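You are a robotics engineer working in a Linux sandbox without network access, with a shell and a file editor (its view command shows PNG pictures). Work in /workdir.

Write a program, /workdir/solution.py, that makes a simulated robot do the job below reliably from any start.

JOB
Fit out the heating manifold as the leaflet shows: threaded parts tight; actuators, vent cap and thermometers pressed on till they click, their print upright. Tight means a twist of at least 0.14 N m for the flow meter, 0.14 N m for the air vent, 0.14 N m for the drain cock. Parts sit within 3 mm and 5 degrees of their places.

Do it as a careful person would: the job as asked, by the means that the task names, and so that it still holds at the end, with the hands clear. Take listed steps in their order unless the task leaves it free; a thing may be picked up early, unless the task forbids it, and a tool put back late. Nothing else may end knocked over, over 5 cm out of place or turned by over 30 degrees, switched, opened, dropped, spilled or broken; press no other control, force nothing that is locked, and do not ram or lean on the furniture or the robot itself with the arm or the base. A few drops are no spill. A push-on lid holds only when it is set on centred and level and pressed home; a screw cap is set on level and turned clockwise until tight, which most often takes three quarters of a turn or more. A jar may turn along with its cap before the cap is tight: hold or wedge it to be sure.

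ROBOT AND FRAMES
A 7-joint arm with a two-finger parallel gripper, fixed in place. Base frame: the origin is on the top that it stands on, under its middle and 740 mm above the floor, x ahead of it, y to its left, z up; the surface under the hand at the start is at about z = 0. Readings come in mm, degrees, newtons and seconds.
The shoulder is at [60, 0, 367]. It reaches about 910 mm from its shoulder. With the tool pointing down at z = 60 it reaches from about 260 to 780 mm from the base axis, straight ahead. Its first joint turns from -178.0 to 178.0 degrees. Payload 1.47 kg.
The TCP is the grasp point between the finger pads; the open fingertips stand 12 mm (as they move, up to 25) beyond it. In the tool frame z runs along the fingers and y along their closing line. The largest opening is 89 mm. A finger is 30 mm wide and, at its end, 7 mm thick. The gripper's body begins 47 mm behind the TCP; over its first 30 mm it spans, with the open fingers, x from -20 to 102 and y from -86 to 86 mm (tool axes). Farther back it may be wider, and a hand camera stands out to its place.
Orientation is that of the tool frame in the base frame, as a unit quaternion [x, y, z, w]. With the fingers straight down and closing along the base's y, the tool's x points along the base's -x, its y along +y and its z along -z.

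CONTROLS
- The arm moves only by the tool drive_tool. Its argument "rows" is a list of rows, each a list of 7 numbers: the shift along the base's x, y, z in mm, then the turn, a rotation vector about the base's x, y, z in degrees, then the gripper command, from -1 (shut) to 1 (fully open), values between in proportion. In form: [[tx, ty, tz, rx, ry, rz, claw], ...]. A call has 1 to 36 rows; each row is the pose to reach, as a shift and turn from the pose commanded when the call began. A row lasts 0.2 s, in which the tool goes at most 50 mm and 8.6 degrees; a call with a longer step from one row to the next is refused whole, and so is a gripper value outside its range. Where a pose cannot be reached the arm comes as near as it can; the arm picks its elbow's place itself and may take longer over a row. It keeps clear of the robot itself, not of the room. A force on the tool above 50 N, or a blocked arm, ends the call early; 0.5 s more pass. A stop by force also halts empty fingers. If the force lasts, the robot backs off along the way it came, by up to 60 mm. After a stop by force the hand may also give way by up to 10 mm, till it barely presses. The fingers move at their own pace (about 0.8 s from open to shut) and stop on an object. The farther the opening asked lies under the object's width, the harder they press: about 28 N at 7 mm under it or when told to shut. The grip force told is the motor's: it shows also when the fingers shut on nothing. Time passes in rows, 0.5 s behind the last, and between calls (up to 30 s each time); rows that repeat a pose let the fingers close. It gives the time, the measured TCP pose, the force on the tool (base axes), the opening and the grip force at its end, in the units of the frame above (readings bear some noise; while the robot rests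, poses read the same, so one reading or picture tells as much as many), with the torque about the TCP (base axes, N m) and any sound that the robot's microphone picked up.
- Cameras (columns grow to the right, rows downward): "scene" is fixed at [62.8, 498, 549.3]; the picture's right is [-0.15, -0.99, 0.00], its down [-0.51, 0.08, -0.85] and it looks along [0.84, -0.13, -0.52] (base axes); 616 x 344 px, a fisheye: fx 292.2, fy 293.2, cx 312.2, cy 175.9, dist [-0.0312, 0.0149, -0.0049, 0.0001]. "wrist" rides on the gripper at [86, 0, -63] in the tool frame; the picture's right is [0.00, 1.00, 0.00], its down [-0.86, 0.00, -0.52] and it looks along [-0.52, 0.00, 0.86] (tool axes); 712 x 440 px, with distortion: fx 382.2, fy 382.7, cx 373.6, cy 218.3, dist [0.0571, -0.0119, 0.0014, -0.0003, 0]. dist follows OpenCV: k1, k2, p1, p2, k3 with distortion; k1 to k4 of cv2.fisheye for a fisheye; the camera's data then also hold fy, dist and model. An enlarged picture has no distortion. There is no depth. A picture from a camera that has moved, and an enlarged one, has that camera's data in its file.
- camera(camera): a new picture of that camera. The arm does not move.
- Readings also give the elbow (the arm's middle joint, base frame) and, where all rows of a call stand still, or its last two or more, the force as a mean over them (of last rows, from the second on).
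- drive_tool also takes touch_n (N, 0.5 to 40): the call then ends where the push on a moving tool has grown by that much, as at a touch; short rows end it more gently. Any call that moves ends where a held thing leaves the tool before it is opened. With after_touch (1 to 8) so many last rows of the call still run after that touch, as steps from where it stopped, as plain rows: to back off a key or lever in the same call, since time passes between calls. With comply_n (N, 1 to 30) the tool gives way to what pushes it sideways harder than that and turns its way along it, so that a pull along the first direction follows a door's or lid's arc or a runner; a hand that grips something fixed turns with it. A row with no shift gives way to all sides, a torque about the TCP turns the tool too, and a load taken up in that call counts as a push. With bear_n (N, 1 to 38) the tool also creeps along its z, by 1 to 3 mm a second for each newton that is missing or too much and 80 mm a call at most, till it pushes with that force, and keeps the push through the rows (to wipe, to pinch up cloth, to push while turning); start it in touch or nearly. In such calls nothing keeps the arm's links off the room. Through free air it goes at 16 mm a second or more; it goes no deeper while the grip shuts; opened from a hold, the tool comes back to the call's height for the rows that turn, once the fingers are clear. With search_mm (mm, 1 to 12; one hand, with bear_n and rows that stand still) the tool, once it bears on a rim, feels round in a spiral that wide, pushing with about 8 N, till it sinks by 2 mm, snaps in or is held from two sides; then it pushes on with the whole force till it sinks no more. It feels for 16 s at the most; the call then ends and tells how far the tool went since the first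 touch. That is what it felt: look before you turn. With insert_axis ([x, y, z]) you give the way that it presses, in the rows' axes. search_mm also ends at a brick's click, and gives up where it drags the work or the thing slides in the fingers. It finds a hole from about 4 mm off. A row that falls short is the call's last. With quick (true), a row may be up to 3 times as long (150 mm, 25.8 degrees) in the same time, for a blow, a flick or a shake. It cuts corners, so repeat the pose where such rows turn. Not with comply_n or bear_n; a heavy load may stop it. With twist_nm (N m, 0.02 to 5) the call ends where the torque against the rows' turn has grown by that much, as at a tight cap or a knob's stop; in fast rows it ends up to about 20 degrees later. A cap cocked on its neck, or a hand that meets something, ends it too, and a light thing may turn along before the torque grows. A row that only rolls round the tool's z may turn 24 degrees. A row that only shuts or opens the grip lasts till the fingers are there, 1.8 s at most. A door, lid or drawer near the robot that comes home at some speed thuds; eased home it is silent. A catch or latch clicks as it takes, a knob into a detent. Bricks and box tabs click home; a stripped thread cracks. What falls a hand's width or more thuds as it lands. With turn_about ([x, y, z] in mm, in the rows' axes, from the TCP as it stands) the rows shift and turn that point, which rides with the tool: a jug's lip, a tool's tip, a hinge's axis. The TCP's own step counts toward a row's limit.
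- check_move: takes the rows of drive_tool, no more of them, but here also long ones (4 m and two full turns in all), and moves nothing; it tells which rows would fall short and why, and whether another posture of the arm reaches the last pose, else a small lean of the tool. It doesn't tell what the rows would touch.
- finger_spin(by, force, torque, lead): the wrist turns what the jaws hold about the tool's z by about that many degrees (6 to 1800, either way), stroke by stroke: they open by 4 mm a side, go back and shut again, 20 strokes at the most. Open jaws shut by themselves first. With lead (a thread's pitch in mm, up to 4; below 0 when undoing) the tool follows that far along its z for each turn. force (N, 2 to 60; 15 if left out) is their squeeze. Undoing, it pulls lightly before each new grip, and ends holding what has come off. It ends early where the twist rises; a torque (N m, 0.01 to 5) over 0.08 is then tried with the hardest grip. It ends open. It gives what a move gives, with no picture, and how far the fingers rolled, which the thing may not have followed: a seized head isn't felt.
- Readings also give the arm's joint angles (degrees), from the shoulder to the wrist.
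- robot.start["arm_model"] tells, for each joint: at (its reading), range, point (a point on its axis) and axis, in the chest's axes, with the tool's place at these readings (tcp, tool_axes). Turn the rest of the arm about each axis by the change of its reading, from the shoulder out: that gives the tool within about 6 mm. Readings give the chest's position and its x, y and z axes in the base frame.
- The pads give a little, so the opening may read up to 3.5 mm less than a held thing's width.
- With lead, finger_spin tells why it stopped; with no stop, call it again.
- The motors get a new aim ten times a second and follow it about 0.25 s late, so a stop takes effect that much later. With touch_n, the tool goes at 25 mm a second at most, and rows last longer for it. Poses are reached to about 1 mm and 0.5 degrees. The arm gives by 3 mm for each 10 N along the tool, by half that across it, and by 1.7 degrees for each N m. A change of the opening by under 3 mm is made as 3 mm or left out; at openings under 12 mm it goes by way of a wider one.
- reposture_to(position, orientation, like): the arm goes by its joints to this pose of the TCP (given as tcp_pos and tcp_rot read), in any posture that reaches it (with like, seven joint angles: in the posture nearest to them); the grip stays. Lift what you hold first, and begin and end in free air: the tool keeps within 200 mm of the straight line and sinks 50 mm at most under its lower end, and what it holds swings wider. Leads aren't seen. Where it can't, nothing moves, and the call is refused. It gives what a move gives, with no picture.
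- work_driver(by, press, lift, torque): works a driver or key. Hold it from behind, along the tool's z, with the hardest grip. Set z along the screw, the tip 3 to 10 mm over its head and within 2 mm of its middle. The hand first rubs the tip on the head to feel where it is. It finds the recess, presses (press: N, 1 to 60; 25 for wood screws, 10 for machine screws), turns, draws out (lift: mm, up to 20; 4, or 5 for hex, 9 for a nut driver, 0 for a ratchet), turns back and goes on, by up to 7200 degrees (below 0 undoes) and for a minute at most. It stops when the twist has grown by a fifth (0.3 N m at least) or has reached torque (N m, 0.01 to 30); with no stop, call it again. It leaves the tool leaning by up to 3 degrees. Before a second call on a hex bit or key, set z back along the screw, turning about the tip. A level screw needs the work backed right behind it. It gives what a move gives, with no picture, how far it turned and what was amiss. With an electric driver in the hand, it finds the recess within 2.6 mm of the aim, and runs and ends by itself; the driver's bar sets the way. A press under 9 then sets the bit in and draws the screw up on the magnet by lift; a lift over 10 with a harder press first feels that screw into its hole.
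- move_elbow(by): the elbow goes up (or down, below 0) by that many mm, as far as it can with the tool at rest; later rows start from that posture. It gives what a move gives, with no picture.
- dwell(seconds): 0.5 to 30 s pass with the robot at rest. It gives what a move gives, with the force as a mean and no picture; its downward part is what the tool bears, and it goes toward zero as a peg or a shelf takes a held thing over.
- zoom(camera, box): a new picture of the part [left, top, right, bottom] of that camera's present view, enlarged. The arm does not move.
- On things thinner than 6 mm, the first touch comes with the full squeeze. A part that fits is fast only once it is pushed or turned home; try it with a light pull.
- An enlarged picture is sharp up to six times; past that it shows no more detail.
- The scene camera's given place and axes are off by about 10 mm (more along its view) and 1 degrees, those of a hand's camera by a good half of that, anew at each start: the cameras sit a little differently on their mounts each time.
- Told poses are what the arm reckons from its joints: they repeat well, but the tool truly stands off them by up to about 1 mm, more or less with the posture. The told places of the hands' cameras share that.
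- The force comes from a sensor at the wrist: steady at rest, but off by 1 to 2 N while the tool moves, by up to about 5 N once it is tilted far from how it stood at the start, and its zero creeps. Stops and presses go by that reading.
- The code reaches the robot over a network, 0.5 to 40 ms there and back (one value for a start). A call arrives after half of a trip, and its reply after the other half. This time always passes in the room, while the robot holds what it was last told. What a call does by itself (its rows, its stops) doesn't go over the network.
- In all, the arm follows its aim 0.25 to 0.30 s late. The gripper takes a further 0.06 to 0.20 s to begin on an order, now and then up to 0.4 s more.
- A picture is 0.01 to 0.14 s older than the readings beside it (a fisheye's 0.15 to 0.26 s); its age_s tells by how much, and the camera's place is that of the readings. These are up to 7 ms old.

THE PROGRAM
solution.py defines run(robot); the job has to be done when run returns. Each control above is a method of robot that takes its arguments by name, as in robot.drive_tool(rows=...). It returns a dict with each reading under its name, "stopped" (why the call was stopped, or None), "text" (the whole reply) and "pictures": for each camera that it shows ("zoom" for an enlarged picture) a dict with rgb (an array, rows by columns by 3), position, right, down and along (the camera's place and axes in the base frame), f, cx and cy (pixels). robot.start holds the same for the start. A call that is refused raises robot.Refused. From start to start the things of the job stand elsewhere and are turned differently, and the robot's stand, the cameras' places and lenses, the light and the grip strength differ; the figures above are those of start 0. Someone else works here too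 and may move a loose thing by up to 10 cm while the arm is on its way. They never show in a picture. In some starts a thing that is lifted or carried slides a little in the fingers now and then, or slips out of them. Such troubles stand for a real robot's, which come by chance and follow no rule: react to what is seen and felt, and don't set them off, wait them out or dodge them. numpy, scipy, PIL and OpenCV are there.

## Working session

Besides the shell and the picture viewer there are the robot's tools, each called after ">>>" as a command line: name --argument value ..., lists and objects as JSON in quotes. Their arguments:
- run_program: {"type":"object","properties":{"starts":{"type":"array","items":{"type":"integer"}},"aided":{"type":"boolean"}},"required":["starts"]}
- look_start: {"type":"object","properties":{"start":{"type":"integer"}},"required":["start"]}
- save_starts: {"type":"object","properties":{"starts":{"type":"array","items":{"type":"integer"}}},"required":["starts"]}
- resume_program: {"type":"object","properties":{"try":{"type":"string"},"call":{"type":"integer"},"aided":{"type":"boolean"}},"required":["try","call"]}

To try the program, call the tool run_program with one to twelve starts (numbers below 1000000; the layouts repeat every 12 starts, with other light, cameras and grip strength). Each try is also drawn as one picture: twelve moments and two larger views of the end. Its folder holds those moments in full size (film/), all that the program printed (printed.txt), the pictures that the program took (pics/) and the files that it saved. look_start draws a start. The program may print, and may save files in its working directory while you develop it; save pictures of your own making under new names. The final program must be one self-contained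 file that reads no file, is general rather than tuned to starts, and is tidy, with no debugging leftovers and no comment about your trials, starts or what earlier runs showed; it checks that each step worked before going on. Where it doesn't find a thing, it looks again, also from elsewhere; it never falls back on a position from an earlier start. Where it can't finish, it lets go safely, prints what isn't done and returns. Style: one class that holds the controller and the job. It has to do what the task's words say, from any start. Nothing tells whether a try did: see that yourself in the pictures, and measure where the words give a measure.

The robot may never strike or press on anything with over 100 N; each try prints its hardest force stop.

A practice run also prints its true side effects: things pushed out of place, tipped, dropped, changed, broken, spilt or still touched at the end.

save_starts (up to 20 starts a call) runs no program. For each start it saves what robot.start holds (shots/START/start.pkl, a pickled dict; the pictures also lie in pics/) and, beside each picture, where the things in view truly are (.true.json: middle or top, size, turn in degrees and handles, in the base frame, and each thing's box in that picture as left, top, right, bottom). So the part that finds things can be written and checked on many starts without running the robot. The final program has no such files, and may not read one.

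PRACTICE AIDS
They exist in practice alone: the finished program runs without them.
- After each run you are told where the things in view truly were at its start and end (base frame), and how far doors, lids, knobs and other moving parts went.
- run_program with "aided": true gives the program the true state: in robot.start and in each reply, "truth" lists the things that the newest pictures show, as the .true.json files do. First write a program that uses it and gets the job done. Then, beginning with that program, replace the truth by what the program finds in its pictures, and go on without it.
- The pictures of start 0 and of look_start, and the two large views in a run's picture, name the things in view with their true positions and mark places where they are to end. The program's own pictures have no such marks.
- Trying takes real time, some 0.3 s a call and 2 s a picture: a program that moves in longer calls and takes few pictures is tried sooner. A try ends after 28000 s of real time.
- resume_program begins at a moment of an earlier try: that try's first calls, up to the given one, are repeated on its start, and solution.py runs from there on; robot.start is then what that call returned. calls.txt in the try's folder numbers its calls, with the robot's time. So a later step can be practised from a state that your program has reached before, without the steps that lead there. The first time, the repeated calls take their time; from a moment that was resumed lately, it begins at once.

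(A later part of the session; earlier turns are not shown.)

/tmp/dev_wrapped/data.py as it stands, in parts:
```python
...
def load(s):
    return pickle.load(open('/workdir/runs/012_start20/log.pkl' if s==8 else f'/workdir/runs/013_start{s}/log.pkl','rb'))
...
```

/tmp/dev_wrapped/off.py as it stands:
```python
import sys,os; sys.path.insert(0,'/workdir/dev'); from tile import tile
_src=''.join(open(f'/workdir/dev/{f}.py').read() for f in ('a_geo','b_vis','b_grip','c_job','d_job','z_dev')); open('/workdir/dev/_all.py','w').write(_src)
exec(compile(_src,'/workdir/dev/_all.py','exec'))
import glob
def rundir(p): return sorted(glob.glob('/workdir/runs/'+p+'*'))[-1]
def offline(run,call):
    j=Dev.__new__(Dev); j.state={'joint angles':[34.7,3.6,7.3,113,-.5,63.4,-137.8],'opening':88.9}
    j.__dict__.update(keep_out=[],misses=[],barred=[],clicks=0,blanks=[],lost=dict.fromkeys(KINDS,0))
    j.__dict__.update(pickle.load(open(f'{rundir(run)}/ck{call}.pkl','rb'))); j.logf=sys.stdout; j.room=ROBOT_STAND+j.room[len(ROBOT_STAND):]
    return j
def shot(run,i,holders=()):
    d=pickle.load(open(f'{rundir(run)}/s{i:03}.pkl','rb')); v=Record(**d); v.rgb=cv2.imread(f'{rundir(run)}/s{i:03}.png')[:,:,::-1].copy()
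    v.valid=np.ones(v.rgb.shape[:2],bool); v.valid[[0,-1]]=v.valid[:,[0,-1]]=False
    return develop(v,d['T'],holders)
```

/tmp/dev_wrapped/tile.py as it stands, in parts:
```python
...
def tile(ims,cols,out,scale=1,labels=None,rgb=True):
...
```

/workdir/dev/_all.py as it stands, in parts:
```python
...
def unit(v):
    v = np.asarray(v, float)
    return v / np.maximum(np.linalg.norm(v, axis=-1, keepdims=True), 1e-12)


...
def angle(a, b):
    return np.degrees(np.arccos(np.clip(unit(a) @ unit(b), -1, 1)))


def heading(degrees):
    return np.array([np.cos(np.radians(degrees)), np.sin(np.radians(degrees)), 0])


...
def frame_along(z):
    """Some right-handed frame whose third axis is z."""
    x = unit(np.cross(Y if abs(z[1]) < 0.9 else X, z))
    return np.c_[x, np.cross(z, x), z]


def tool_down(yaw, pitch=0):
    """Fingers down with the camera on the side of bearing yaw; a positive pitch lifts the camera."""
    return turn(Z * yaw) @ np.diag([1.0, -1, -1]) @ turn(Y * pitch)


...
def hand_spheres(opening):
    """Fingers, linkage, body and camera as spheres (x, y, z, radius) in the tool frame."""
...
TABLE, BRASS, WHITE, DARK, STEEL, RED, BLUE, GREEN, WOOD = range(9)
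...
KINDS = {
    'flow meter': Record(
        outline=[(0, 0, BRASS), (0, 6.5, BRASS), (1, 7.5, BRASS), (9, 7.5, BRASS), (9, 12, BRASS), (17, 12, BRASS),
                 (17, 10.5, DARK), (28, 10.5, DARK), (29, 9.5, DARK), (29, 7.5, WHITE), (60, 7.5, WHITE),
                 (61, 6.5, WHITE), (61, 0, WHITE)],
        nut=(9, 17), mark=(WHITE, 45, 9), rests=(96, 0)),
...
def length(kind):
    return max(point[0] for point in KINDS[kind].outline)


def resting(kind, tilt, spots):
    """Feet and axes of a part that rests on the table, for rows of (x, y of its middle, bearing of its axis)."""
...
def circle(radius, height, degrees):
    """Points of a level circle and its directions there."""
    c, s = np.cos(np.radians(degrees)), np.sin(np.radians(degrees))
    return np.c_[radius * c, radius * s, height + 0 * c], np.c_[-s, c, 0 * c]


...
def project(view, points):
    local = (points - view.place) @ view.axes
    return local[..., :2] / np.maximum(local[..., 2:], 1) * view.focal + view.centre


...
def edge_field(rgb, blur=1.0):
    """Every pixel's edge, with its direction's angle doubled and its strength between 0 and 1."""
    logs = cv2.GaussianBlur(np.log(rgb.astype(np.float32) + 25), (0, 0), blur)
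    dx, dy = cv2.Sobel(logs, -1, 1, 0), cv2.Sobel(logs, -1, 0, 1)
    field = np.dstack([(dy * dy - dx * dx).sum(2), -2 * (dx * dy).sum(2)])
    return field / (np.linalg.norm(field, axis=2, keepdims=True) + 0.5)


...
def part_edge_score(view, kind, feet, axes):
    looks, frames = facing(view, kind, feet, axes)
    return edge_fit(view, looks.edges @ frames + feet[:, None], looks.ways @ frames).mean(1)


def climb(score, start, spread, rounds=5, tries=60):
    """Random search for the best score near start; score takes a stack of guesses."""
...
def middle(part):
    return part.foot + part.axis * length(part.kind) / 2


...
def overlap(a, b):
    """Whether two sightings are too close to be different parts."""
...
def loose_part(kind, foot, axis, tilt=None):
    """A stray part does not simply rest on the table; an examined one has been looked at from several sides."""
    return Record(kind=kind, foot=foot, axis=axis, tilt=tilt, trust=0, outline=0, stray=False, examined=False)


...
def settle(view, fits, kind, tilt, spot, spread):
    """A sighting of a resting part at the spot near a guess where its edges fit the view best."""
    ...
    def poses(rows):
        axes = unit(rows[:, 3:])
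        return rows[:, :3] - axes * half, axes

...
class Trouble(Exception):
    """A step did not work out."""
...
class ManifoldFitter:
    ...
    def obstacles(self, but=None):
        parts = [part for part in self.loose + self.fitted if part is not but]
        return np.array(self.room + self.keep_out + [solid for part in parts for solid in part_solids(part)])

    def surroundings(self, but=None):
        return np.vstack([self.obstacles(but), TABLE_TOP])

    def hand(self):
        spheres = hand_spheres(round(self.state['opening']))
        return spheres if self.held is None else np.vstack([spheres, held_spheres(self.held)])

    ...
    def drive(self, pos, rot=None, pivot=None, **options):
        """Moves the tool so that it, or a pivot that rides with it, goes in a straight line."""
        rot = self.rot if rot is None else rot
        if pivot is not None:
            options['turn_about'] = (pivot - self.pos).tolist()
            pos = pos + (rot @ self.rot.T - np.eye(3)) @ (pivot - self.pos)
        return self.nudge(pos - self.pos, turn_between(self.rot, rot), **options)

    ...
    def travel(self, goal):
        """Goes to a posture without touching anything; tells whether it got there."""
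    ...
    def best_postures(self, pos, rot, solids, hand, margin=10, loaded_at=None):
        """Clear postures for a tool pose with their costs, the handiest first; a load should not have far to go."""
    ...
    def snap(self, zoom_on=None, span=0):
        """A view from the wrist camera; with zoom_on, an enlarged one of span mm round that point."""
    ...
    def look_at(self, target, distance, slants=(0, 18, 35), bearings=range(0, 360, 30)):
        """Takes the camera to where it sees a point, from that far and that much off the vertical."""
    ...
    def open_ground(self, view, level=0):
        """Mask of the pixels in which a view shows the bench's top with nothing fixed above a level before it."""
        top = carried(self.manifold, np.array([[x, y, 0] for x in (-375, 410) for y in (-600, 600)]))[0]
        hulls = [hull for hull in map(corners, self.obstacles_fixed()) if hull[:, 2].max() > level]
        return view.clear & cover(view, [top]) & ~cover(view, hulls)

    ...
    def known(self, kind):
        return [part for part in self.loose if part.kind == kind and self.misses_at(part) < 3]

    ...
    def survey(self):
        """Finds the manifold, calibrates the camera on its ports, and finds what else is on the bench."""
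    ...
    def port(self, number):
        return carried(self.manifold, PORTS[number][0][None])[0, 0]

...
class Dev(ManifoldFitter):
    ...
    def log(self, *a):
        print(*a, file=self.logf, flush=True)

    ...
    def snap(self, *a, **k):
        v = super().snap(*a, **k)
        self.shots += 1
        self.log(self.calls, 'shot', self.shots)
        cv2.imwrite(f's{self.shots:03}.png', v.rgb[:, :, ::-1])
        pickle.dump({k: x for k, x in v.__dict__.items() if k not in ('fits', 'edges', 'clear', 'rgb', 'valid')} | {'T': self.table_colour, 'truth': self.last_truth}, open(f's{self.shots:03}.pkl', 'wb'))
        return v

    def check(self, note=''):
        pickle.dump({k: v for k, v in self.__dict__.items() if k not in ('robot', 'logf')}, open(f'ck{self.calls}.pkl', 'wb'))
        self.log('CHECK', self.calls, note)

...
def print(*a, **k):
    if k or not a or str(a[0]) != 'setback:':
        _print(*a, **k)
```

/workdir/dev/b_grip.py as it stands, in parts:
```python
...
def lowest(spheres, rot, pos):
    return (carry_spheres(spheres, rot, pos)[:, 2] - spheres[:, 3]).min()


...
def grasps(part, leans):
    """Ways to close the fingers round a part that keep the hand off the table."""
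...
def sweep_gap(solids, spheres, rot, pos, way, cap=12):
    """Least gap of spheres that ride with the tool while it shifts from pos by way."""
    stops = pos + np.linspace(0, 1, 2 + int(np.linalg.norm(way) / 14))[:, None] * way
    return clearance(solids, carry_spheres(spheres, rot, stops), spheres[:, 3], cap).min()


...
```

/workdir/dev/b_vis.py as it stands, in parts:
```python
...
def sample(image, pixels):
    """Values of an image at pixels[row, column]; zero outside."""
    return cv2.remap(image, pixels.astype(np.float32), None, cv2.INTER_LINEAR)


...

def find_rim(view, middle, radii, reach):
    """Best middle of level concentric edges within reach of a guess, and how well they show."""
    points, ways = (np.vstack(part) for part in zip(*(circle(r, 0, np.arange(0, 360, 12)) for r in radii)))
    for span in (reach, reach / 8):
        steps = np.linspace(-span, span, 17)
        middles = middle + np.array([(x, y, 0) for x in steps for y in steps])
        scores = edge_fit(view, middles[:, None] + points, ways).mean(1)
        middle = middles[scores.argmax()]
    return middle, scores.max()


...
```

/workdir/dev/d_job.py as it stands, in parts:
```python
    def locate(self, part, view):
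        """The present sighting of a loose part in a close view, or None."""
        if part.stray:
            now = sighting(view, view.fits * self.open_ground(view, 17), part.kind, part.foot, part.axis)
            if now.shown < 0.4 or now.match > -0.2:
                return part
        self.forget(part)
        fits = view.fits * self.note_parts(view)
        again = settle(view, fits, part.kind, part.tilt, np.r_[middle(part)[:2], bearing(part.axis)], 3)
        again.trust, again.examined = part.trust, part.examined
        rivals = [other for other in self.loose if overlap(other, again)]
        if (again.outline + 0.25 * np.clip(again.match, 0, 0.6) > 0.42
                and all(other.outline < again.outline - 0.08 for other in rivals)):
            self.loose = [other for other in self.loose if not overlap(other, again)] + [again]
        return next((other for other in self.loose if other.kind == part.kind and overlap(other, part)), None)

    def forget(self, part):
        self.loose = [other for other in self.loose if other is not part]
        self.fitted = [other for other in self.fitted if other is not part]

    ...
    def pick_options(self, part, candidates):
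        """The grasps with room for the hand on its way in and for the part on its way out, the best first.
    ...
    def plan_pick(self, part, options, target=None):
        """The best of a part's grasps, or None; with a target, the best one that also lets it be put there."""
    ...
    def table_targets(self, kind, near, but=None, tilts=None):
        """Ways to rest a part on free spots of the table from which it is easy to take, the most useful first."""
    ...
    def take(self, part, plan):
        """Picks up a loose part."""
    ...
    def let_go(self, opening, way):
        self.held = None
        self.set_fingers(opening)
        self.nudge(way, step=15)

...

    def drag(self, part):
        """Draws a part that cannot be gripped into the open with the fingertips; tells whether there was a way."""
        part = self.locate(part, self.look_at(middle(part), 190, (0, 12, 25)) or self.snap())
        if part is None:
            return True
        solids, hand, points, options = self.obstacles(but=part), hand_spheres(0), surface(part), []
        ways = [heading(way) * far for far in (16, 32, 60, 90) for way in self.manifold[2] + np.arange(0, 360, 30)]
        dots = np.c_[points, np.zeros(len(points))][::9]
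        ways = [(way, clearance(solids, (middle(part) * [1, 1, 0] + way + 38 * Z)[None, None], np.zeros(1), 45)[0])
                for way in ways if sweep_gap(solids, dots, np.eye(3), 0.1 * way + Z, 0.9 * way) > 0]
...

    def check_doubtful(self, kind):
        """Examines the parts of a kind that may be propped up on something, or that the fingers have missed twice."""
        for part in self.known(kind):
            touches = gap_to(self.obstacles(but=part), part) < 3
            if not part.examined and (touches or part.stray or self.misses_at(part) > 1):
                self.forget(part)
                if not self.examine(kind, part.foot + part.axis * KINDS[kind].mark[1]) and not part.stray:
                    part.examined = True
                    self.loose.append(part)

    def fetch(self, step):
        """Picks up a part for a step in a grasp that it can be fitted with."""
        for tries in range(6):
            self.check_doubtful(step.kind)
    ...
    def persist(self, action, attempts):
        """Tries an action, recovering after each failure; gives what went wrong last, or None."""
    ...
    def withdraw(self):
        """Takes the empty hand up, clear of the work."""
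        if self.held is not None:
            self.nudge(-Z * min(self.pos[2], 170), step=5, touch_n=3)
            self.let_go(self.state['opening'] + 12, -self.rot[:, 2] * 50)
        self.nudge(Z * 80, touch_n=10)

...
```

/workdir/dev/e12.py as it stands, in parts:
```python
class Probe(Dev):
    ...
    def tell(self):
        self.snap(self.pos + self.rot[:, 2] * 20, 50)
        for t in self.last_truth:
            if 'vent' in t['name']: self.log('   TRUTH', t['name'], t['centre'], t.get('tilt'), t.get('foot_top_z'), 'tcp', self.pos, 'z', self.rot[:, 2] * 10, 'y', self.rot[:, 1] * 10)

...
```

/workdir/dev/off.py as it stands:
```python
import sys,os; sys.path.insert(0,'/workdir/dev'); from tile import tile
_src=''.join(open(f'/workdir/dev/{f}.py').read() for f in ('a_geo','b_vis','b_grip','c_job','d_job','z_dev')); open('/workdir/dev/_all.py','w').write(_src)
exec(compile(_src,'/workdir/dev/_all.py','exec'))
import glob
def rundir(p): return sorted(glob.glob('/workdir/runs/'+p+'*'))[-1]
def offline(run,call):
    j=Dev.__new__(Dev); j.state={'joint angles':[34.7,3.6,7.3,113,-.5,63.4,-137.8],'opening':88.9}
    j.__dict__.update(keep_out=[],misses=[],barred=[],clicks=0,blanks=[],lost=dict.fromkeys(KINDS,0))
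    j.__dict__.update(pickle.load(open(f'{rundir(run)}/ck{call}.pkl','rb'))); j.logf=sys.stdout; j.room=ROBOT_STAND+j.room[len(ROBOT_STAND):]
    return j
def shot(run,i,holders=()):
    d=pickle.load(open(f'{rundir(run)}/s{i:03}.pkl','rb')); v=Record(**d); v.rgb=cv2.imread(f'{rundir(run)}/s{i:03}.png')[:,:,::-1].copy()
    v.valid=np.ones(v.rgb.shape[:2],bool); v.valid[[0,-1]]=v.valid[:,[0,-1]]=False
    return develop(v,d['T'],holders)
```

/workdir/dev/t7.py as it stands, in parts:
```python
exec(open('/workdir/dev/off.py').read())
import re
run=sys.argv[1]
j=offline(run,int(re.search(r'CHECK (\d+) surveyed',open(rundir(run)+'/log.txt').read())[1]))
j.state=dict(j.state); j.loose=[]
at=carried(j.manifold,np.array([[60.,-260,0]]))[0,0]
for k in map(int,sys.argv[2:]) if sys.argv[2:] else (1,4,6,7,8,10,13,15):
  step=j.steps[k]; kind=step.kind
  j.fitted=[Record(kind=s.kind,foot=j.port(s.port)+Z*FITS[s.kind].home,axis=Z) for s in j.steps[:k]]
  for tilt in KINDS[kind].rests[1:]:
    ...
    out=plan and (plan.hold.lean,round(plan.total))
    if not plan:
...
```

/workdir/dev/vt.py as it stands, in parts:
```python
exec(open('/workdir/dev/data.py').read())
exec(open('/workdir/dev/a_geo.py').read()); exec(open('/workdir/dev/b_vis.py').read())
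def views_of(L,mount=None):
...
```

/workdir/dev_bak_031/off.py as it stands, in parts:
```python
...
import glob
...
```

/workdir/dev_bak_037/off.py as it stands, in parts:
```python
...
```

```bash
cd /workdir; cat > dev/e14.py <<'E'


class Turner(Dev):
    def locate(self, part, view):
        self.forget(part)
        again = max((settle(view, view.fits * self.open_ground(view), part.kind, part.tilt, np.r_[middle(part)[:2], way], 3)
                     for way in (range(0, 360, 20) if part.tilt % 180 else [0])), key=lambda p: p.outline - 0.5 * (angle(p.axis, part.axis) > 30 and part.trust))
        again.trust = 1
        self.loose.append(again)
        return again


def run(robot):
    j = Turner(robot); j.survey(); j.check('surveyed'); j.watch = 'vent cap'; out = []
    part = j.known('vent cap')[0]; rng = np.random.default_rng(int(j.mount[0] * 1000))
    for n in range(6):
        part = j.locate(part, j.look_at(middle(part), 190, (0, 12, 25)))
        if n:
            first = j.shots + 1
            for slants, ways in [((40, 30, 50), side + np.array([0, 25, -25])) for side in (0, 90, 180, 270)]:
                if j.look_at(middle(part), 170, slants, ways) is not None:
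                    j.snap(middle(part), 60)
            T = [t for t in j.last_truth if 'cap' in t['name']]
            out.append((part.foot, part.axis, part.tilt, T, first, j.shots)); pickle.dump(out, open('caps.pkl', 'wb'))
            j.log('CAP', middle(part), part.axis, T)
        if n == 5: break
        options = j.pick_options(part, grasps(part, (0, 90, 180) if part.tilt != 180 else (135,)))
        j.take(part, j.plan_pick(part, options))
        spot = next(j.table_targets(part.kind, part.foot)).poses[0][1]
        pitch = rng.choice([-1, 1]) * (65 if part.tilt != 90 or n % 2 else 20)
        ranked = []
        for yaw in rng.permutation(np.arange(0, 360, 30)):
            rot = tool_down(yaw, pitch); pos = spot * [1, 1, 0] - rot[:, 2] * 25
            pos = pos + Z * (8 - lowest(hand_spheres(30), rot, pos))
            if sweep_gap(j.obstacles(), hand_spheres(30), rot, pos, Z * 60) > 8:
                ranked = j.best_postures(pos + 30 * Z, rot, j.surroundings(), j.hand())
                if ranked and j.travel(ranked[0][1]): break
        j.drive(pos, rot, step=10, touch_n=5); j.let_go(30, Z * 50)
        j.look_at(spot, 330); T = [t for t in j.last_truth if 'cap' in t['name']]
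        if not T: break
        tilt = min((0, 90, 180), key=lambda t: abs(t - T[0]['tilt']))
        (foot,), (axis,) = resting('vent cap', tilt, np.array([[*T[0]['centre'][:2], 0.]]))
        part = loose_part('vent cap', foot, axis, tilt); j.loose.append(part)
E
./m e14
```

```text
(no output)
```

>>> run_program --starts '[109,14,4]' --aided true

```text
start 109: the program ran to its end; ended at 252 s after 206 calls; force stops 0; side effects: none; picture: runs/049_start109/film.png
truly, at the start (base frame, mm): lock ring middle [660.0, 201.0, 7.0], turned -86.0 degrees; lock ring middle [575.0, 282.0, 7.0], turned -37.0 degrees; lock ring middle [287.0, 58.0, 7.0], turned -70.0 degrees; flow meter middle [443.0, 203.0, 11.0], turned 75.0 degrees; flow meter middle [289.0, 272.0, 11.0], turned -77.0 degrees; valve actuator middle [215.0, -389.0, 20.0], turned -78.0 degrees; flow meter middle [328.0, 219.0, 11.0], turned 60.0 degrees; valve actuator middle [256.0, -295.0, 20.0], turned -148.0 degrees; red thermometer middle [91.0, -372.0, 15.0], turned -91.0 degrees; air vent middle [388.0, 84.0, 17.0], turned 152.0 degrees; vent cap middle [448.0, -52.0, 7.0], turned -167.0 degrees; drain cock middle [194.0, 238.0, 14.0], turned -169.0 degrees; meter holder middle [510.0, 105.0, 6.0], turned -135.0 degrees
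truly, at the end (base frame, mm): lock ring middle [660.0, 201.0, 7.0], turned -86.0 degrees; lock ring middle [575.0, 282.0, 7.0], turned -37.0 degrees; flow meter middle [289.0, 272.0, 11.0], turned -77.0 degrees; valve actuator middle [215.0, -389.0, 20.0], turned -78.0 degrees; valve actuator middle [256.0, -295.0, 20.0], turned -148.0 degrees; air vent middle [388.0, 84.0, 17.0], turned 152.0 degrees; vent cap middle [372.0, 408.0, 8.0], turned 6.0 degrees; drain cock middle [194.0, 238.0, 14.0], turned -169.0 degrees; meter holder middle [510.0, 105.0, 6.0], turned -135.0 degrees

start 14: the program crashed; ended at 225 s after 168 calls; force stops 0; side effects: mf vent cap on the floor; picture: runs/049_start14/film.png
truly, at the start (base frame, mm): lock ring middle [401.0, 488.0, 7.0], turned 137.0 degrees; valve insert middle [415.0, 118.0, 15.0], turned -84.0 degrees; lock ring middle [33.0, 383.0, 7.0], turned 162.0 degrees; lock ring middle [103.0, 636.0, 7.0], turned 112.0 degrees; valve insert middle [453.0, -194.0, 15.0], turned 26.0 degrees; flow meter middle [57.0, 258.0, 11.0], turned 82.0 degrees; valve actuator middle [336.0, 22.0, 20.0], turned -51.0 degrees; flow meter middle [106.0, 359.0, 11.0], turned -78.0 degrees; valve actuator middle [332.0, -150.0, 27.0], turned -114.0 degrees; flow meter middle [69.0, 447.0, 11.0], turned -31.0 degrees; valve actuator middle [411.0, -106.0, 20.0], turned -57.0 degrees; red thermometer middle [368.0, 171.0, 15.0], turned -73.0 degrees; blue thermometer middle [228.0, -250.0, 15.0], turned 27.0 degrees; air vent middle [289.0, 718.0, 17.0], turned 61.0 degrees; vent cap middle [265.0, 656.0, 7.0], turned -129.0 degrees; drain cock middle [410.0, 384.0, 14.0], turned -97.0 degrees
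truly, at the end (base frame, mm): lock ring middle [401.0, 488.0, 7.0], turned 137.0 degrees; valve insert middle [415.0, 118.0, 15.0], turned -84.0 degrees; lock ring middle [33.0, 383.0, 7.0], turned 162.0 degrees; lock ring middle [103.0, 636.0, 7.0], turned 112.0 degrees; valve insert middle [453.0, -194.0, 15.0], turned 26.0 degrees; flow meter middle [57.0, 258.0, 11.0], turned 82.0 degrees; valve actuator middle [336.0, 22.0, 20.0], turned -51.0 degrees; flow meter middle [106.0, 359.0, 11.0], turned -78.0 degrees; valve actuator middle [332.0, -150.0, 27.0], turned -114.0 degrees; flow meter middle [69.0, 447.0, 11.0], turned -31.0 degrees; valve actuator middle [411.0, -106.0, 20.0], turned -57.0 degrees; red thermometer middle [368.0, 171.0, 15.0], turned -73.0 degrees; blue thermometer middle [228.0, -250.0, 15.0], turned 27.0 degrees; air vent middle [289.0, 718.0, 17.0], turned 61.0 degrees; vent cap middle [-198.0, 555.0, -733.0], turned 148.0 degrees; drain cock middle [410.0, 384.0, 14.0], turned -97.0 degrees
Traceback (most recent call last):
  File "solution.py", line 2410, in run
    j.take(part, j.plan_pick(part, options))
    ~~~~~~^^^^^^^^^^^^^^^^^^^^^^^^^^^^^^^^^^
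  File "solution.py", line 2340, in take
    super().take(part, plan)
    ~~~~~~~~~~~~^^^^^^^^^^^^
  File "solution.py", line 1806, in take
    raise Trouble(f'the fingers did not get round the {part.kind}')
<run_path>.Trouble: the fingers did not get round the vent cap

start 4: the program crashed; ended at 74 s after 38 calls; force stops 0; side effects: none; picture: runs/049_start4/film.png
truly, at the start (base frame, mm): lock ring middle [374.0, 563.0, 7.0], turned 87.0 degrees; valve insert middle [215.0, -259.0, 15.0], turned -55.0 degrees; lock ring middle [161.0, 531.0, 7.0], turned -127.0 degrees; valve insert middle [408.0, -6.0, 15.0], turned -171.0 degrees; lock ring middle [285.0, 392.0, 7.0], turned -3.0 degrees; valve insert middle [517.0, -204.0, 15.0], turned 146.0 degrees; valve actuator middle [448.0, -125.0, 20.0], turned 14.0 degrees; flow meter middle [161.0, 618.0, 11.0], turned -92.0 degrees; valve actuator middle [141.0, -255.0, 20.0], turned -123.0 degrees; flow meter middle [383.0, 390.0, 11.0], turned 125.0 degrees; valve actuator middle [348.0, -211.0, 27.0], turned -95.0 degrees; red thermometer middle [376.0, 118.0, 15.0], turned -105.0 degrees; blue thermometer middle [335.0, -6.0, 15.0], turned 6.0 degrees; air vent middle [123.0, 369.0, 17.0], turned 121.0 degrees; vent cap middle [419.0, 668.0, 7.0], turned -50.0 degrees; drain cock middle [385.0, 218.0, 14.0], turned -69.0 degrees
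truly, at the end (base frame, mm): lock ring middle [374.0, 563.0, 7.0], turned 87.0 degrees; valve insert middle [215.0, -259.0, 15.0], turned -55.0 degrees; lock ring middle [161.0, 531.0, 7.0], turned -127.0 degrees; valve insert middle [408.0, -6.0, 15.0], turned -171.0 degrees; lock ring middle [285.0, 392.0, 7.0], turned -3.0 degrees; valve insert middle [517.0, -204.0, 15.0], turned 146.0 degrees; valve actuator middle [448.0, -125.0, 20.0], turned 14.0 degrees; flow meter middle [161.0, 618.0, 11.0], turned -92.0 degrees; flow meter middle [383.0, 390.0, 11.0], turned 125.0 degrees; valve actuator middle [348.0, -211.0, 27.0], turned -95.0 degrees; red thermometer middle [376.0, 118.0, 15.0], turned -105.0 degrees; blue thermometer middle [335.0, -6.0, 15.0], turned 6.0 degrees; air vent middle [123.0, 369.0, 17.0], turned 121.0 degrees; vent cap middle [419.0, 668.0, 7.0], turned -50.0 degrees; drain cock middle [385.0, 218.0, 14.0], turned -69.0 degrees; meter holder middle [286.0, 535.0, 6.0], turned -90.0 degrees
Traceback (most recent call last):
  File "solution.py", line 2410, in run
    j.take(part, j.plan_pick(part, options))
    ~~~~~~^^^^^^^^^^^^^^^^^^^^^^^^^^^^^^^^^^
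  File "solution.py", line 2340, in take
    super().take(part, plan)
    ~~~~~~~~~~~~^^^^^^^^^^^^
  File "solution.py", line 1806, in take
    raise Trouble(f'the fingers did not get round the {part.kind}')
<run_path>.Trouble: the fingers did not get round the vent cap
```

```bash
cd /workdir; ./lg 049_start4 28 40 | cut -c1-220; echo; grep -h "^CAP\|^TAKE" runs/049_start14/log.txt runs/049_start109/log.txt | sed -E "s/'(size|box|foot_top_z)': \[[^]]*\],? ?//g; s/'name': 'vent cap', //" | cut -c1-160; ./lg 049_start14 158 170 | cut -c1-200
```

```text
28 t=62 repos [ 57 7 20 152 41 34 -140] p [ 73.5 326.1 112. ] F [-0.2 0.1 0.1] w 88.9
 TRUE {centre: [419 668 7] yaw: -50 tilt: 0 foot_top_z: [0 14]}
TAKE vent cap [ 24.6 331.4 7. ] [ 0. 0. 10.] lean 0 0 cost 8
30 t=63 drive {n: 1 [0 0 0 0 0 0 -0.4]} p [ 73.7 326.2 112.1] F [0 0.2 0.2] w 27.6
31 t=66 repos [ 76 7 18 157 -8 17 -33] p [ 24.6 331.6 98.5] F [-0.3 -0.2 0.2] w 27.6
 TRUE {centre: [419 668 7] yaw: -50 tilt: 0 foot_top_z: [0 14]}
34 t=67 drive {n: 1 [4.4 2.2 -13.9 0.1 0.1 -0.3 -0.4]} p [ 28.9 332.7 84. ] F [-0.5 -0.3 1.1] w 27.6
35 t=70 drive {touch_n: 5 n: 12 [0.1 1.1 -55.4 -0.1 -0.2 0.2 -0.4]} p [ 29. 334.7 28.7] F [-0.3 0.3 0] w 27.6
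36 t=71 drive {n: 1 [0 0 0 0 0 0 -1]} p [ 29.2 335. 29.2] F [-0.3 0.1 0.3] w 0.0
37 t=73 drive {n: 1 [0 0 0 0 0 0 -0.4]} p [ 29.2 335. 29.2] F [-0.4 0.1 0.3] w 26.9
38 t=74 drive {n: 5 [0 0 70 0 0 0 -0.4]} p [ 29.2 334.1 99.5] F [-0.3 0.5 0.4] w 26.9

TAKE vent cap [264.4 654.9   7. ] [ 0.  0. 10.] lean 0 0 cost 8
CAP [ 63.5 612.8   7.5] [-0. -1.  0.] [{'centre': [64.0, 614.0, 8.0], 'yaw': 89.0, 'tilt': 90, }]
TAKE vent cap [ 63.5 612.8   7.5] [ -0.1 -10.    0. ] lean 90 0 cost 50
CAP [-85.1 591.1   7. ] [ 0.  0. -1.] [{'centre': [-84.0, 592.0, 7.0], 'yaw': -60.0, 'tilt': 180, }]
TAKE vent cap [-85.1 591.1   7. ] [  0.   0. -10.] lean 135 0 cost 45
CAP [-16.  574.6   7. ] [0. 0. 1.] [{'centre': [-16.0, 576.0, 7.0], 'yaw': -80.0, 'tilt': 0, }]
TAKE vent cap [-16.  574.6   7. ] [ 0.  0. 10.] lean 0 0 cost 8
CAP [-193.8  554.8    7. ] [0. 0. 1.] [{'centre': [-198.0, 555.0, -733.0], 'yaw': 148.0, 'tilt': 0, }]
TAKE vent cap [-193.8  554.8    7. ] [ 0.  0. 10.] lean 0 0 cost 8
TAKE vent cap [448.9 -54.2   7. ] [ 0.  0. 10.] lean 0 0 cost 18
CAP [392.2 412.2   7. ] [ 0.  0. -1.] [{'centre': [392.0, 412.0, 7.0], 'yaw': 158.0, 'tilt': 180, }]
TAKE vent cap [392.2 412.2   7. ] [  0.   0. -10.] lean 135 0 cost 45
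CAP [403.3 428.    7.5] [ 0.8 -0.6  0. ] [{'centre': [403.0, 428.0, 8.0], 'yaw': 143.0, 'tilt': 90, }]
TAKE vent cap [403.3 428.    7.5] [ 8.  -6.1  0. ] lean 90 1 cost 17
CAP [393.  403.7   7. ] [ 0.  0. -1.] [{'centre': [392.0, 404.0, 7.0], 'yaw': -74.0, 'tilt': 180, }]
TAKE vent cap [393.  403.7   7. ] [  0.   0. -10.] lean 135 0 cost 45
CAP [399.9 426.6   7.5] [ 0.9 -0.4  0. ] [{'centre': [398.0, 428.0, 8.0], 'yaw': -24.0, 'tilt': 90, }]
TAKE vent cap [399.9 426.6   7.5] [ 9.1 -4.1  0. ] lean 90 1 cost 17
CAP [372.6 407.1   7.5] [-1.  -0.1  0. ] [{'centre': [372.0, 408.0, 8.0], 'yaw': 6.0, 'tilt': 90, }]
 TRUE {centre: [-198 555 -733] yaw: 148 tilt: 0 foot_top_z: [-740 -726]}
CAP [-193.8 554.8 7. ] [0. 0. 1.] [{name: vent cap centre: [-198 555 -733] yaw: 148 tilt: 0 foot_top_z: [-740 -726]}]
TAKE vent cap [-193.8 554.8 7. ] [ 0. 0. 10.] lean 0 0 cost 8
160 t=214 drive {n: 1 [0 0 0 0 0 0 -0.4]} p [-181.6 544.3 99.4] F [0.9 0 -0.3] w 27.3
161 t=218 repos [ 90 50 31 91 -32 49 13] p [-193.6 554.3 98.6] F [0.8 0 -0.2] w 27.3
 TRUE {centre: [-198 555 -733] yaw: 148 tilt: 0 foot_top_z: [-740 -726]}
164 t=218 drive {n: 1 [-4.3 -1.6 -14 0.1 -0.1 0.2 -0.4]} p [-198.5 553.2 84.5] F [0.7 -0.2 -0.2] w 27.3
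165 t=221 drive {touch_n: 5 n: 12 [0.6 -0.5 -55.9 0 0 0 -0.4]} p [-197.4 552.6 29. ] F [0.6 0.1 0] w 27.3
166 t=222 drive {n: 1 [0 0 0 0 0 0 -1]} p [-197.4 552.5 28.9] F [0.8 0 0] w 0.0
167 t=224 drive {n: 1 [0 0 0 0 0 0 -0.4]} p [-197.4 552.5 28.9] F [0.6 0.1 -0.1] w 26.7
168 t=225 drive {n: 5 [0 0 70 0 0 0 -0.4]} p [-197.1 552.1 99. ] F [0.9 -0.1 -0.2] w 26.7
```

```bash
cd /workdir; cat > dev/t.py <<'E'
exec(open('/workdir/dev/off.py').read())
rows=[]
for run,m in (('049_start109',5),('049_start14',3)):
    for n,(foot,axis,tilt,T,first,last) in enumerate(pickle.load(open(rundir(run)+'/caps.pkl','rb'))[:m]):
        ims=[]
        for i in range(first+1,last+1,2):
            v=shot(run,i); x,y=project(v,foot+7*axis).astype(int); r=int(v.focal[0]*16/np.linalg.norm(v.place-foot))
            im=v.rgb.copy(); cv2.circle(im,tuple(project(v,foot).astype(int).tolist()),2,(0,255,0),-1)
            ims.append(cv2.resize(im[y-r:y+r,x-r:x+r],(200,200),interpolation=cv2.INTER_AREA))
        ims+=[0*ims[0]]*(4-len(ims)); rows.append(np.hstack(ims))
im=np.vstack([np.hstack(rows[k:k+2]) for k in range(0,len(rows),2)])
cv2.imwrite('/workdir/v/a.png',(255*(im[:,:,::-1]/255)**0.7).astype(np.uint8))
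E
OMP_NUM_THREADS=1 python3 dev/t.py
```

```text
(no output)
```

View /workdir/v/a.png

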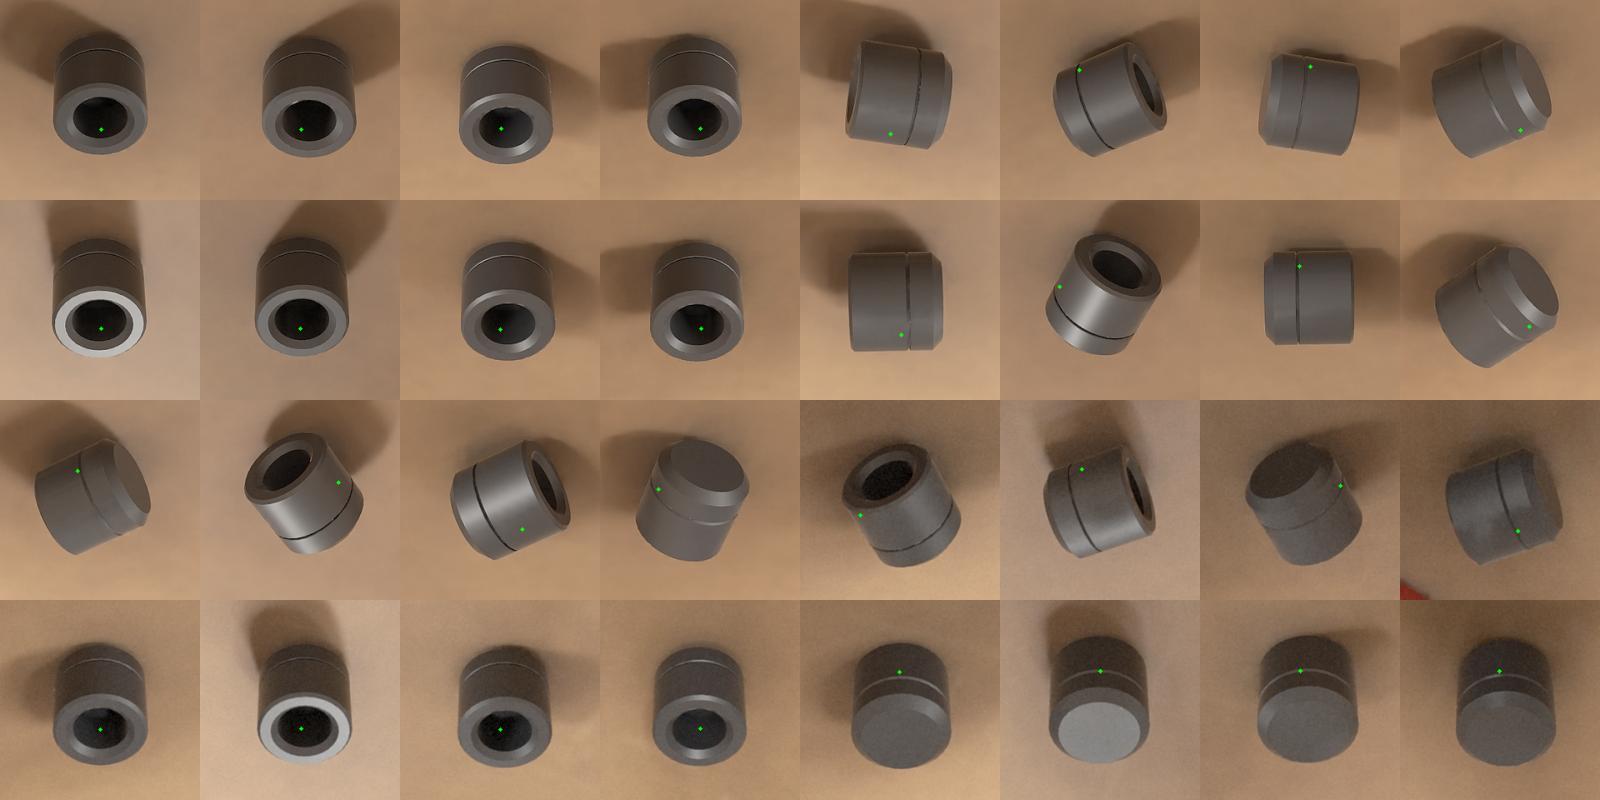

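```bash
cd /workdir; cat > dev/t.py <<'E'
exec(open('/workdir/dev/off.py').read())
import time
if len(sys.argv)>2:
    KINDS['vent cap'].outline=[(8, 0, DARK), (8, 4.3, DARK), (0.8, 4.3, DARK), (0, 5.3, DARK), (0, 7.5, DARK), (9, 7.5, DARK), (12.2, 7.5, DARK), (14, 6, DARK), (14, 0, DARK)]
def small(v,k):
    w=Record(**vars(v)); w.rgb=cv2.resize(v.rgb,None,fx=k,fy=k,interpolation=cv2.INTER_AREA); w.focal=v.focal*k; w.centre=(v.centre+.5)*k-.5
    w.edges=edge_field(w.rgb); return w
def axis_of(views, kind, centre):
    def fit(view, axis):
        foot = centre - axis * length(kind) / 2
        return climb(lambda shifts: part_edge_score(view, kind, foot + shifts, np.tile(axis, (len(shifts), 1))), 0 * Z, (2, 2, 0), 5, 100)[1]
    axes=[Z,-Z]+[heading(w) for w in range(0,360,10)]
    return axes,np.array([[fit(v,a) for v in views] for a in axes])
for run,ns in (('049_start109',range(5)),('049_start14',range(3)),('048_start109',(0,5)),('048_start14',(0,5)),('048_start4',(0,5))):
    C=pickle.load(open(rundir(run)+'/caps.pkl','rb'))
    for n in ns:
        foot,axis,tilt,T,first,last=C[n]
        V=[shot(run,i) for i in range(first+1+2*(run<'049'),last+1,2)]
        V=[small(v,float(sys.argv[1])*np.linalg.norm(v.place-foot)/v.focal[0]) for v in V]
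        t=time.time(); axes,S=axis_of(V,'vent cap',foot+7*axis); s=S.mean(1); b=s.argmax()
        rival=max((k for k in range(len(axes)) if angle(axes[k],axes[b])>40),key=lambda k:s[k])
        name=lambda k:['up','down'][k] if k<2 else (k-2)*10
        print(run,n,tilt,len(V),'best',name(b),round(s[b],2),'rival',name(rival),round(s[rival],2),np.round((S[b]-S[rival])*100),round(time.time()-t,1))
E
(OMP_NUM_THREADS=1 python3 dev/t.py 3.5 > v/1.txt & OMP_NUM_THREADS=1 python3 dev/t.py 5 > v/2.txt & OMP_NUM_THREADS=1 python3 dev/t.py 5 g > v/3.txt; wait); for k in 1 2 3; do cat v/$k.txt | cut -c10-; echo; done
```

```text
109 0 180 4 best down 0.69 rival up 0.68 [1. 0. 1. 1.] 0.6
109 1 90 4 best 230 0.46 rival 60 0.39 [ 1. 10.  2. 17.] 0.9
109 2 180 4 best down 0.7 rival up 0.69 [-0.  2.  0.  1.] 0.7
109 3 90 4 best 250 0.52 rival 70 0.48 [-3.  2.  4. 11.] 0.7
109 4 90 4 best 280 0.5 rival 100 0.43 [7. 8. 7. 7.] 0.5
14 0 90 4 best 180 0.54 rival 0 0.43 [ 7. 11.  9. 17.] 0.4
14 1 180 4 best down 0.73 rival up 0.71 [2. 2. 3. 0.] 0.4
14 2 0 4 best up 0.69 rival down 0.55 [14. 17. 12. 11.] 0.6
109 0 0 4 best up 0.74 rival down 0.58 [20. 16. 12. 14.] 0.6
109 5 0 4 best up 0.68 rival down 0.51 [27. 15. 12. 14.] 0.9
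14 0 0 4 best up 0.66 rival down 0.51 [16. 16. 12. 14.] 0.6
14 5 0 4 best up 0.68 rival down 0.54 [14. 17. 12. 12.] 0.7
4 0 0 2 best up 0.64 rival down 0.51 [12. 13.] 0.3
4 5 0 4 best up 0.69 rival down 0.53 [15. 27. 13. 10.] 0.5

109 0 180 4 best up 0.65 rival down 0.65 [-0.  1. -0.  1.] 0.7
109 1 90 4 best 230 0.44 rival 60 0.35 [ 1.  9.  6. 20.] 0.5
109 2 180 4 best down 0.67 rival up 0.67 [ 0.  1. -0.  0.] 0.4
109 3 90 4 best 250 0.47 rival 70 0.43 [-4.  3.  7. 11.] 0.6
109 4 90 4 best 280 0.43 rival 90 0.37 [9. 5. 4. 8.] 0.5
14 0 90 4 best 180 0.49 rival 0 0.4 [ 8.  6. 10. 15.] 0.6
14 1 180 4 best down 0.69 rival up 0.68 [2. 3. 2. 0.] 0.7
14 2 0 4 best up 0.66 rival down 0.51 [15. 19. 13. 13.] 0.5
109 0 0 4 best up 0.72 rival down 0.55 [23. 18. 13. 16.] 0.7
109 5 0 4 best up 0.67 rival down 0.48 [30. 16. 12. 17.] 0.9
14 0 0 4 best up 0.63 rival down 0.48 [17. 16. 13. 15.] 0.7
14 5 0 4 best up 0.65 rival down 0.5 [15. 20. 13. 12.] 0.6
4 0 0 2 best up 0.61 rival down 0.47 [14. 14.] 0.3
4 5 0 4 best up 0.67 rival down 0.49 [16. 28. 14. 12.] 0.6

109 0 180 4 best down 0.58 rival up 0.57 [2. 2. 1. 2.] 0.9
109 1 90 4 best 230 0.41 rival 60 0.28 [ 5. 22.  9. 19.] 0.5
109 2 180 4 best down 0.63 rival up 0.59 [7. 7. 1. 3.] 0.7
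109 3 90 4 best 250 0.45 rival 70 0.35 [-1. 12.  9. 17.] 0.9
109 4 90 4 best 280 0.43 rival 90 0.29 [ 9. 17. 20. 12.] 0.9
14 0 90 4 best 180 0.47 rival 0 0.31 [16. 18. 16. 16.] 0.6
14 1 180 4 best down 0.61 rival up 0.59 [ 1.  8.  0. -0.] 0.6
14 2 0 4 best up 0.62 rival down 0.42 [21. 20. 19. 20.] 0.5
109 0 0 4 best up 0.69 rival down 0.46 [25. 21. 23. 23.] 0.5
109 5 0 4 best up 0.63 rival down 0.41 [26. 21. 20. 22.] 0.7
14 0 0 4 best up 0.6 rival down 0.39 [23. 19. 20. 21.] 0.8
14 5 0 4 best up 0.63 rival down 0.42 [22. 21. 21. 20.] 0.7
4 0 0 2 best up 0.59 rival down 0.38 [21. 22.] 0.3
4 5 0 4 best up 0.64 rival down 0.41 [22. 26. 21. 21.] 0.5
```

```bash
cd /workdir; python3 - <<'E'
p='dev/b_vis.py'; s=open(p).read()
new='''def cap_pose(views, cap):
    """The middle and the axis of a cap that fit enlarged views best, by its edges and its dark bore, and how well."""
    half = length(cap.kind) / 2

    def fit(view, axis):
        foot, facing_end = middle(cap) - axis * half, unit(view.place - middle(cap)) @ axis
        shift, score = climb(lambda shifts: part_edge_score(view, cap.kind, foot + shifts, axis + 0 * shifts),
                             0 * Z, (2, 2, 0), 5, 200)
        end = middle(cap) + shift + axis * half * np.sign(facing_end)
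        rings = np.array([circle(radius, 0, np.arange(0, 360, 20))[0] for radius in (2.5, 6.2)])
        inner, outer = np.median(sample(view.rgb[..., 1], project(view, end + rings @ frame_along(axis).T)), 1) + 5
        return np.r_[shift, score + 0.3 * facing_end * np.tanh(np.log(inner / outer))]

    axes = [Z, -Z] + [heading(way) for way in range(0, 360, 10)] + [cap.axis, -cap.axis] * int(cap.stray)
    fits = np.array([[fit(view, axis) for view in views] for axis in axes]).mean(1)
    best = fits[:, 3].argmax()
    return middle(cap) + fits[best, :3], axes[best], fits[best, 3]


def find_rim('''
s=s.replace("def find_rim(",new,1); open(p,'w').write(s)
E
cat > dev/t.py <<'E'
exec(open('/workdir/dev/off.py').read())
import time
src=open('/workdir/dev/b_vis.py').read(); src=src[src.index('def cap_pose'):src.index('def find_rim')].replace("fits[best, 3]\n","fits[best, 3], axes, fits[:, 3]\n"); exec(src)
def small(v,k):
    if k>.95: return v
    w=Record(**vars(v)); w.rgb=cv2.GaussianBlur(cv2.resize(v.rgb,None,fx=k,fy=k,interpolation=cv2.INTER_AREA),(0,0),.6); w.focal=v.focal*k; w.centre=(v.centre+.5)*k-.5
    w.edges=edge_field(w.rgb); return w
rng=np.random.default_rng(1)
for run,ns in (('049_start109',range(5)),('049_start14',range(4)),('048_start109',(0,5)),('048_start14',(0,5)),('048_start4',(0,5))):
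    C=pickle.load(open(rundir(run)+'/caps.pkl','rb'))
    for n in ns:
        foot,axis,tilt,T,first,last=C[n]
        V=[shot(run,i) for i in range(first+1+2*(run<'049'),last+1,2)]
        V=[small(v,float(sys.argv[1])*np.linalg.norm(v.place-foot)/v.focal[0]) for v in V]
        out=[]
        for sub in (V,V[:2],V[2:] or V,V[1:3]):
            c,a,sc,axes,s=cap_pose(sub,loose_part('vent cap',foot+np.r_[rng.normal(0,1.2,2),0],axis)); b=s.argmax()
            rival=max((k for k in range(len(axes)) if angle(axes[k],axes[b])>40),key=lambda k:s[k])
            name=lambda k:['up','down'][k] if k<2 else (k-2)*10
            out.append(f'{name(b)} {s[b]:.2f}/{s[rival]:.2f}'+(f' d{np.linalg.norm((c-T[0]["centre"])[:2]):.1f}' if sub is V else ''))
        print(run[9:],n,tilt,len(V),' | '.join(out))
E
(OMP_NUM_THREADS=1 python3 dev/t.py 7.3 > v/1.txt & OMP_NUM_THREADS=1 python3 dev/t.py 5 > v/2.txt ; wait); for k in 1 2; do cat v/$k.txt; echo; done
```

```text
109 0 180 4 down 0.79/0.41 d1.6 | down 0.81/0.42 | down 0.77/0.41 | down 0.81/0.42
109 1 90 4 230 0.41/0.32 d1.3 | 230 0.41/0.35 | 230 0.40/0.28 | 230 0.41/0.33
109 2 180 4 down 0.83/0.44 d1.7 | down 0.87/0.46 | down 0.78/0.41 | down 0.82/0.45
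109 3 90 4 250 0.43/0.38 d2.0 | 250 0.48/0.44 | 250 0.38/0.32 | 250 0.51/0.40
109 4 90 4 280 0.37/0.30 d1.7 | 270 0.39/0.30 | 280 0.37/0.30 | 280 0.45/0.34
14 0 90 4 180 0.48/0.37 d1.5 | 180 0.57/0.41 | 180 0.40/0.32 | 180 0.48/0.40
14 1 180 4 down 0.85/0.43 d1.0 | down 0.86/0.44 | down 0.84/0.45 | down 0.86/0.41
14 2 0 4 up 0.63/0.43 d0.9 | up 0.71/0.43 | up 0.56/0.43 | up 0.69/0.43
14 3 0 4 250 0.02/0.02 d5.1 | up 0.02/0.02 | 280 0.02/0.02 | 110 0.02/0.02
109 0 0 4 up 0.73/0.44 d2.0 | up 0.80/0.39 | up 0.67/0.49 | up 0.66/0.45
109 5 0 4 up 0.66/0.40 d1.8 | up 0.73/0.38 | up 0.60/0.43 | up 0.53/0.40
14 0 0 4 up 0.59/0.41 d0.7 | up 0.61/0.40 | up 0.56/0.42 | up 0.49/0.32
14 5 0 4 up 0.61/0.42 d1.4 | up 0.68/0.42 | up 0.55/0.41 | up 0.68/0.39
4 0 0 2 up 0.54/0.42 d1.7 | up 0.54/0.42 | up 0.55/0.42 d1.8 | up 0.61/0.47
4 5 0 4 up 0.64/0.41 d0.8 | up 0.72/0.38 | up 0.56/0.44 | up 0.71/0.38

109 0 180 4 down 0.85/0.43 d1.5 | down 0.87/0.43 | down 0.83/0.43 | down 0.86/0.45
109 1 90 4 230 0.44/0.34 d1.3 | 230 0.46/0.38 | 230 0.42/0.30 | 230 0.46/0.37
109 2 180 4 down 0.87/0.44 d1.7 | down 0.91/0.45 | down 0.84/0.44 | down 0.87/0.47
109 3 90 4 250 0.48/0.41 d2.0 | 250 0.55/0.47 | 250 0.41/0.36 | 250 0.56/0.44
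109 4 90 4 280 0.45/0.36 d1.8 | 280 0.46/0.36 | 280 0.45/0.38 | 280 0.57/0.41
14 0 90 4 180 0.51/0.37 d1.4 | 180 0.61/0.41 | 180 0.40/0.33 | 180 0.48/0.41
14 1 180 4 down 0.89/0.47 d1.0 | down 0.89/0.48 | down 0.89/0.49 | down 0.91/0.44
14 2 0 4 up 0.64/0.46 d0.9 | up 0.70/0.46 | up 0.58/0.47 | up 0.69/0.46
14 3 0 4 130 0.02/0.01 d2.2 | 200 0.02/0.02 | 140 0.02/0.02 | 230 0.02/0.02
109 0 0 4 up 0.75/0.49 d2.0 | up 0.81/0.44 | up 0.69/0.54 | up 0.69/0.50
109 5 0 4 up 0.68/0.44 d1.8 | up 0.74/0.41 | up 0.61/0.46 | up 0.56/0.44
14 0 0 4 up 0.63/0.45 d0.7 | up 0.66/0.43 | up 0.60/0.46 | up 0.53/0.36
14 5 0 4 up 0.65/0.46 d1.4 | up 0.71/0.46 | up 0.59/0.47 | up 0.70/0.44
4 0 0 2 up 0.58/0.46 d1.7 | up 0.58/0.46 | up 0.58/0.46 d1.7 | up 0.64/0.50
4 5 0 4 up 0.67/0.45 d0.8 | up 0.74/0.43 | up 0.60/0.49 | up 0.73/0.42
```

```bash
cd /workdir; python3 - <<'E'
p='dev/d_job.py'; s=open(p).read()
old="""        rivals = [other for other in self.loose if overlap(other, again)]
"""
new="""        rivals = [other for other in self.loose if overlap(other, again) and not part.examined]
"""
assert old in s; s=s.replace(old,new)
old="""    def check_doubtful(self, kind):
"""
new="""    def orient(self, cap):
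        \"\"\"Finds out which way up a cap is; it is too small and plain for one view to tell.\"\"\"
        views = [self.snap(middle(cap), 90) for side in (0, 90, 180, 270)
                 if self.look_at(middle(cap), 170, (40, 30, 50), side + np.array([0, 25, -25]))]
        centre, axis, fit = cap_pose(views, cap) if views else (None, None, 0)
        if fit > 0.25:
            cap.foot, cap.axis, cap.tilt = centre - axis * length(cap.kind) / 2, axis, round(angle(axis, Z))
            cap.examined = True

    def check_doubtful(self, kind):
"""
assert old in s; s=s.replace(old,new)
old="""                    part.examined = True
                    self.loose.append(part)

"""
new="""                    part.examined = True
                    self.loose.append(part)
        for cap in self.known(kind) if kind == 'vent cap' else ():
            self.orient(cap)

"""
assert old in s; s=s.replace(old,new); open(p,'w').write(s)
p='dev/z_dev.py'; s=open(p).read()
old="    def drag(self, part):\n"
new="""    def orient(self, cap):
        self.watch = cap.kind
        super().orient(cap)
        self.log('ORIENT', middle(cap), cap.axis * 10, cap.examined)

    def drag(self, part):
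"""
s=s.replace(old,new); open(p,'w').write(s)
E
grep -n "def angle" -A3 dev/a_geo.py
cat > dev/e15.py <<'E'


class Toppler(Dev):
    """Does the vent and the cap only; topples the cap the first time it is held."""
    toppled = 0

    def set_in(j, step):
        if step.kind == 'vent cap' and not j.toppled:
            j.toppled = 1; rng = np.random.default_rng(int(j.mount[0] * 1000))
            spot = next(j.table_targets(step.kind, j.port(0) * [1, 1, 0])).poses[0][1]
            pitch = rng.choice([-1, 1]) * 65
            for yaw in rng.permutation(np.arange(0, 360, 30)):
                rot = tool_down(yaw, pitch); pos = spot * [1, 1, 0] - rot[:, 2] * 25
                pos = pos + Z * (8 - lowest(hand_spheres(30), rot, pos))
                if sweep_gap(j.obstacles(), hand_spheres(30), rot, pos, Z * 60) > 8:
                    ranked = j.best_postures(pos + 30 * Z, rot, j.surroundings(), j.hand())
                    if ranked and j.travel(ranked[0][1]): break
            j.drive(pos, rot, step=10, touch_n=5); j.let_go(30, Z * 50); j.check('toppled')
            raise Trouble('toppled on purpose')
        super().set_in(step)

    def to_fit(self, kind):
        return super().to_fit(kind)


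def run(robot):
    j = Toppler(robot); j.survey(); j.check('surveyed')
    for step in j.steps[7:9]:
        step.problem = j.persist(lambda: j.fit(step), 8)
        print(step.kind, step.problem)
    j.withdraw(); j.look_at(j.port(0), 200)
E
./m e15
```

```text
38:def angle(a, b):
39-    return np.degrees(np.arccos(np.clip(unit(a) @ unit(b), -1, 1)))
40-
41-
```

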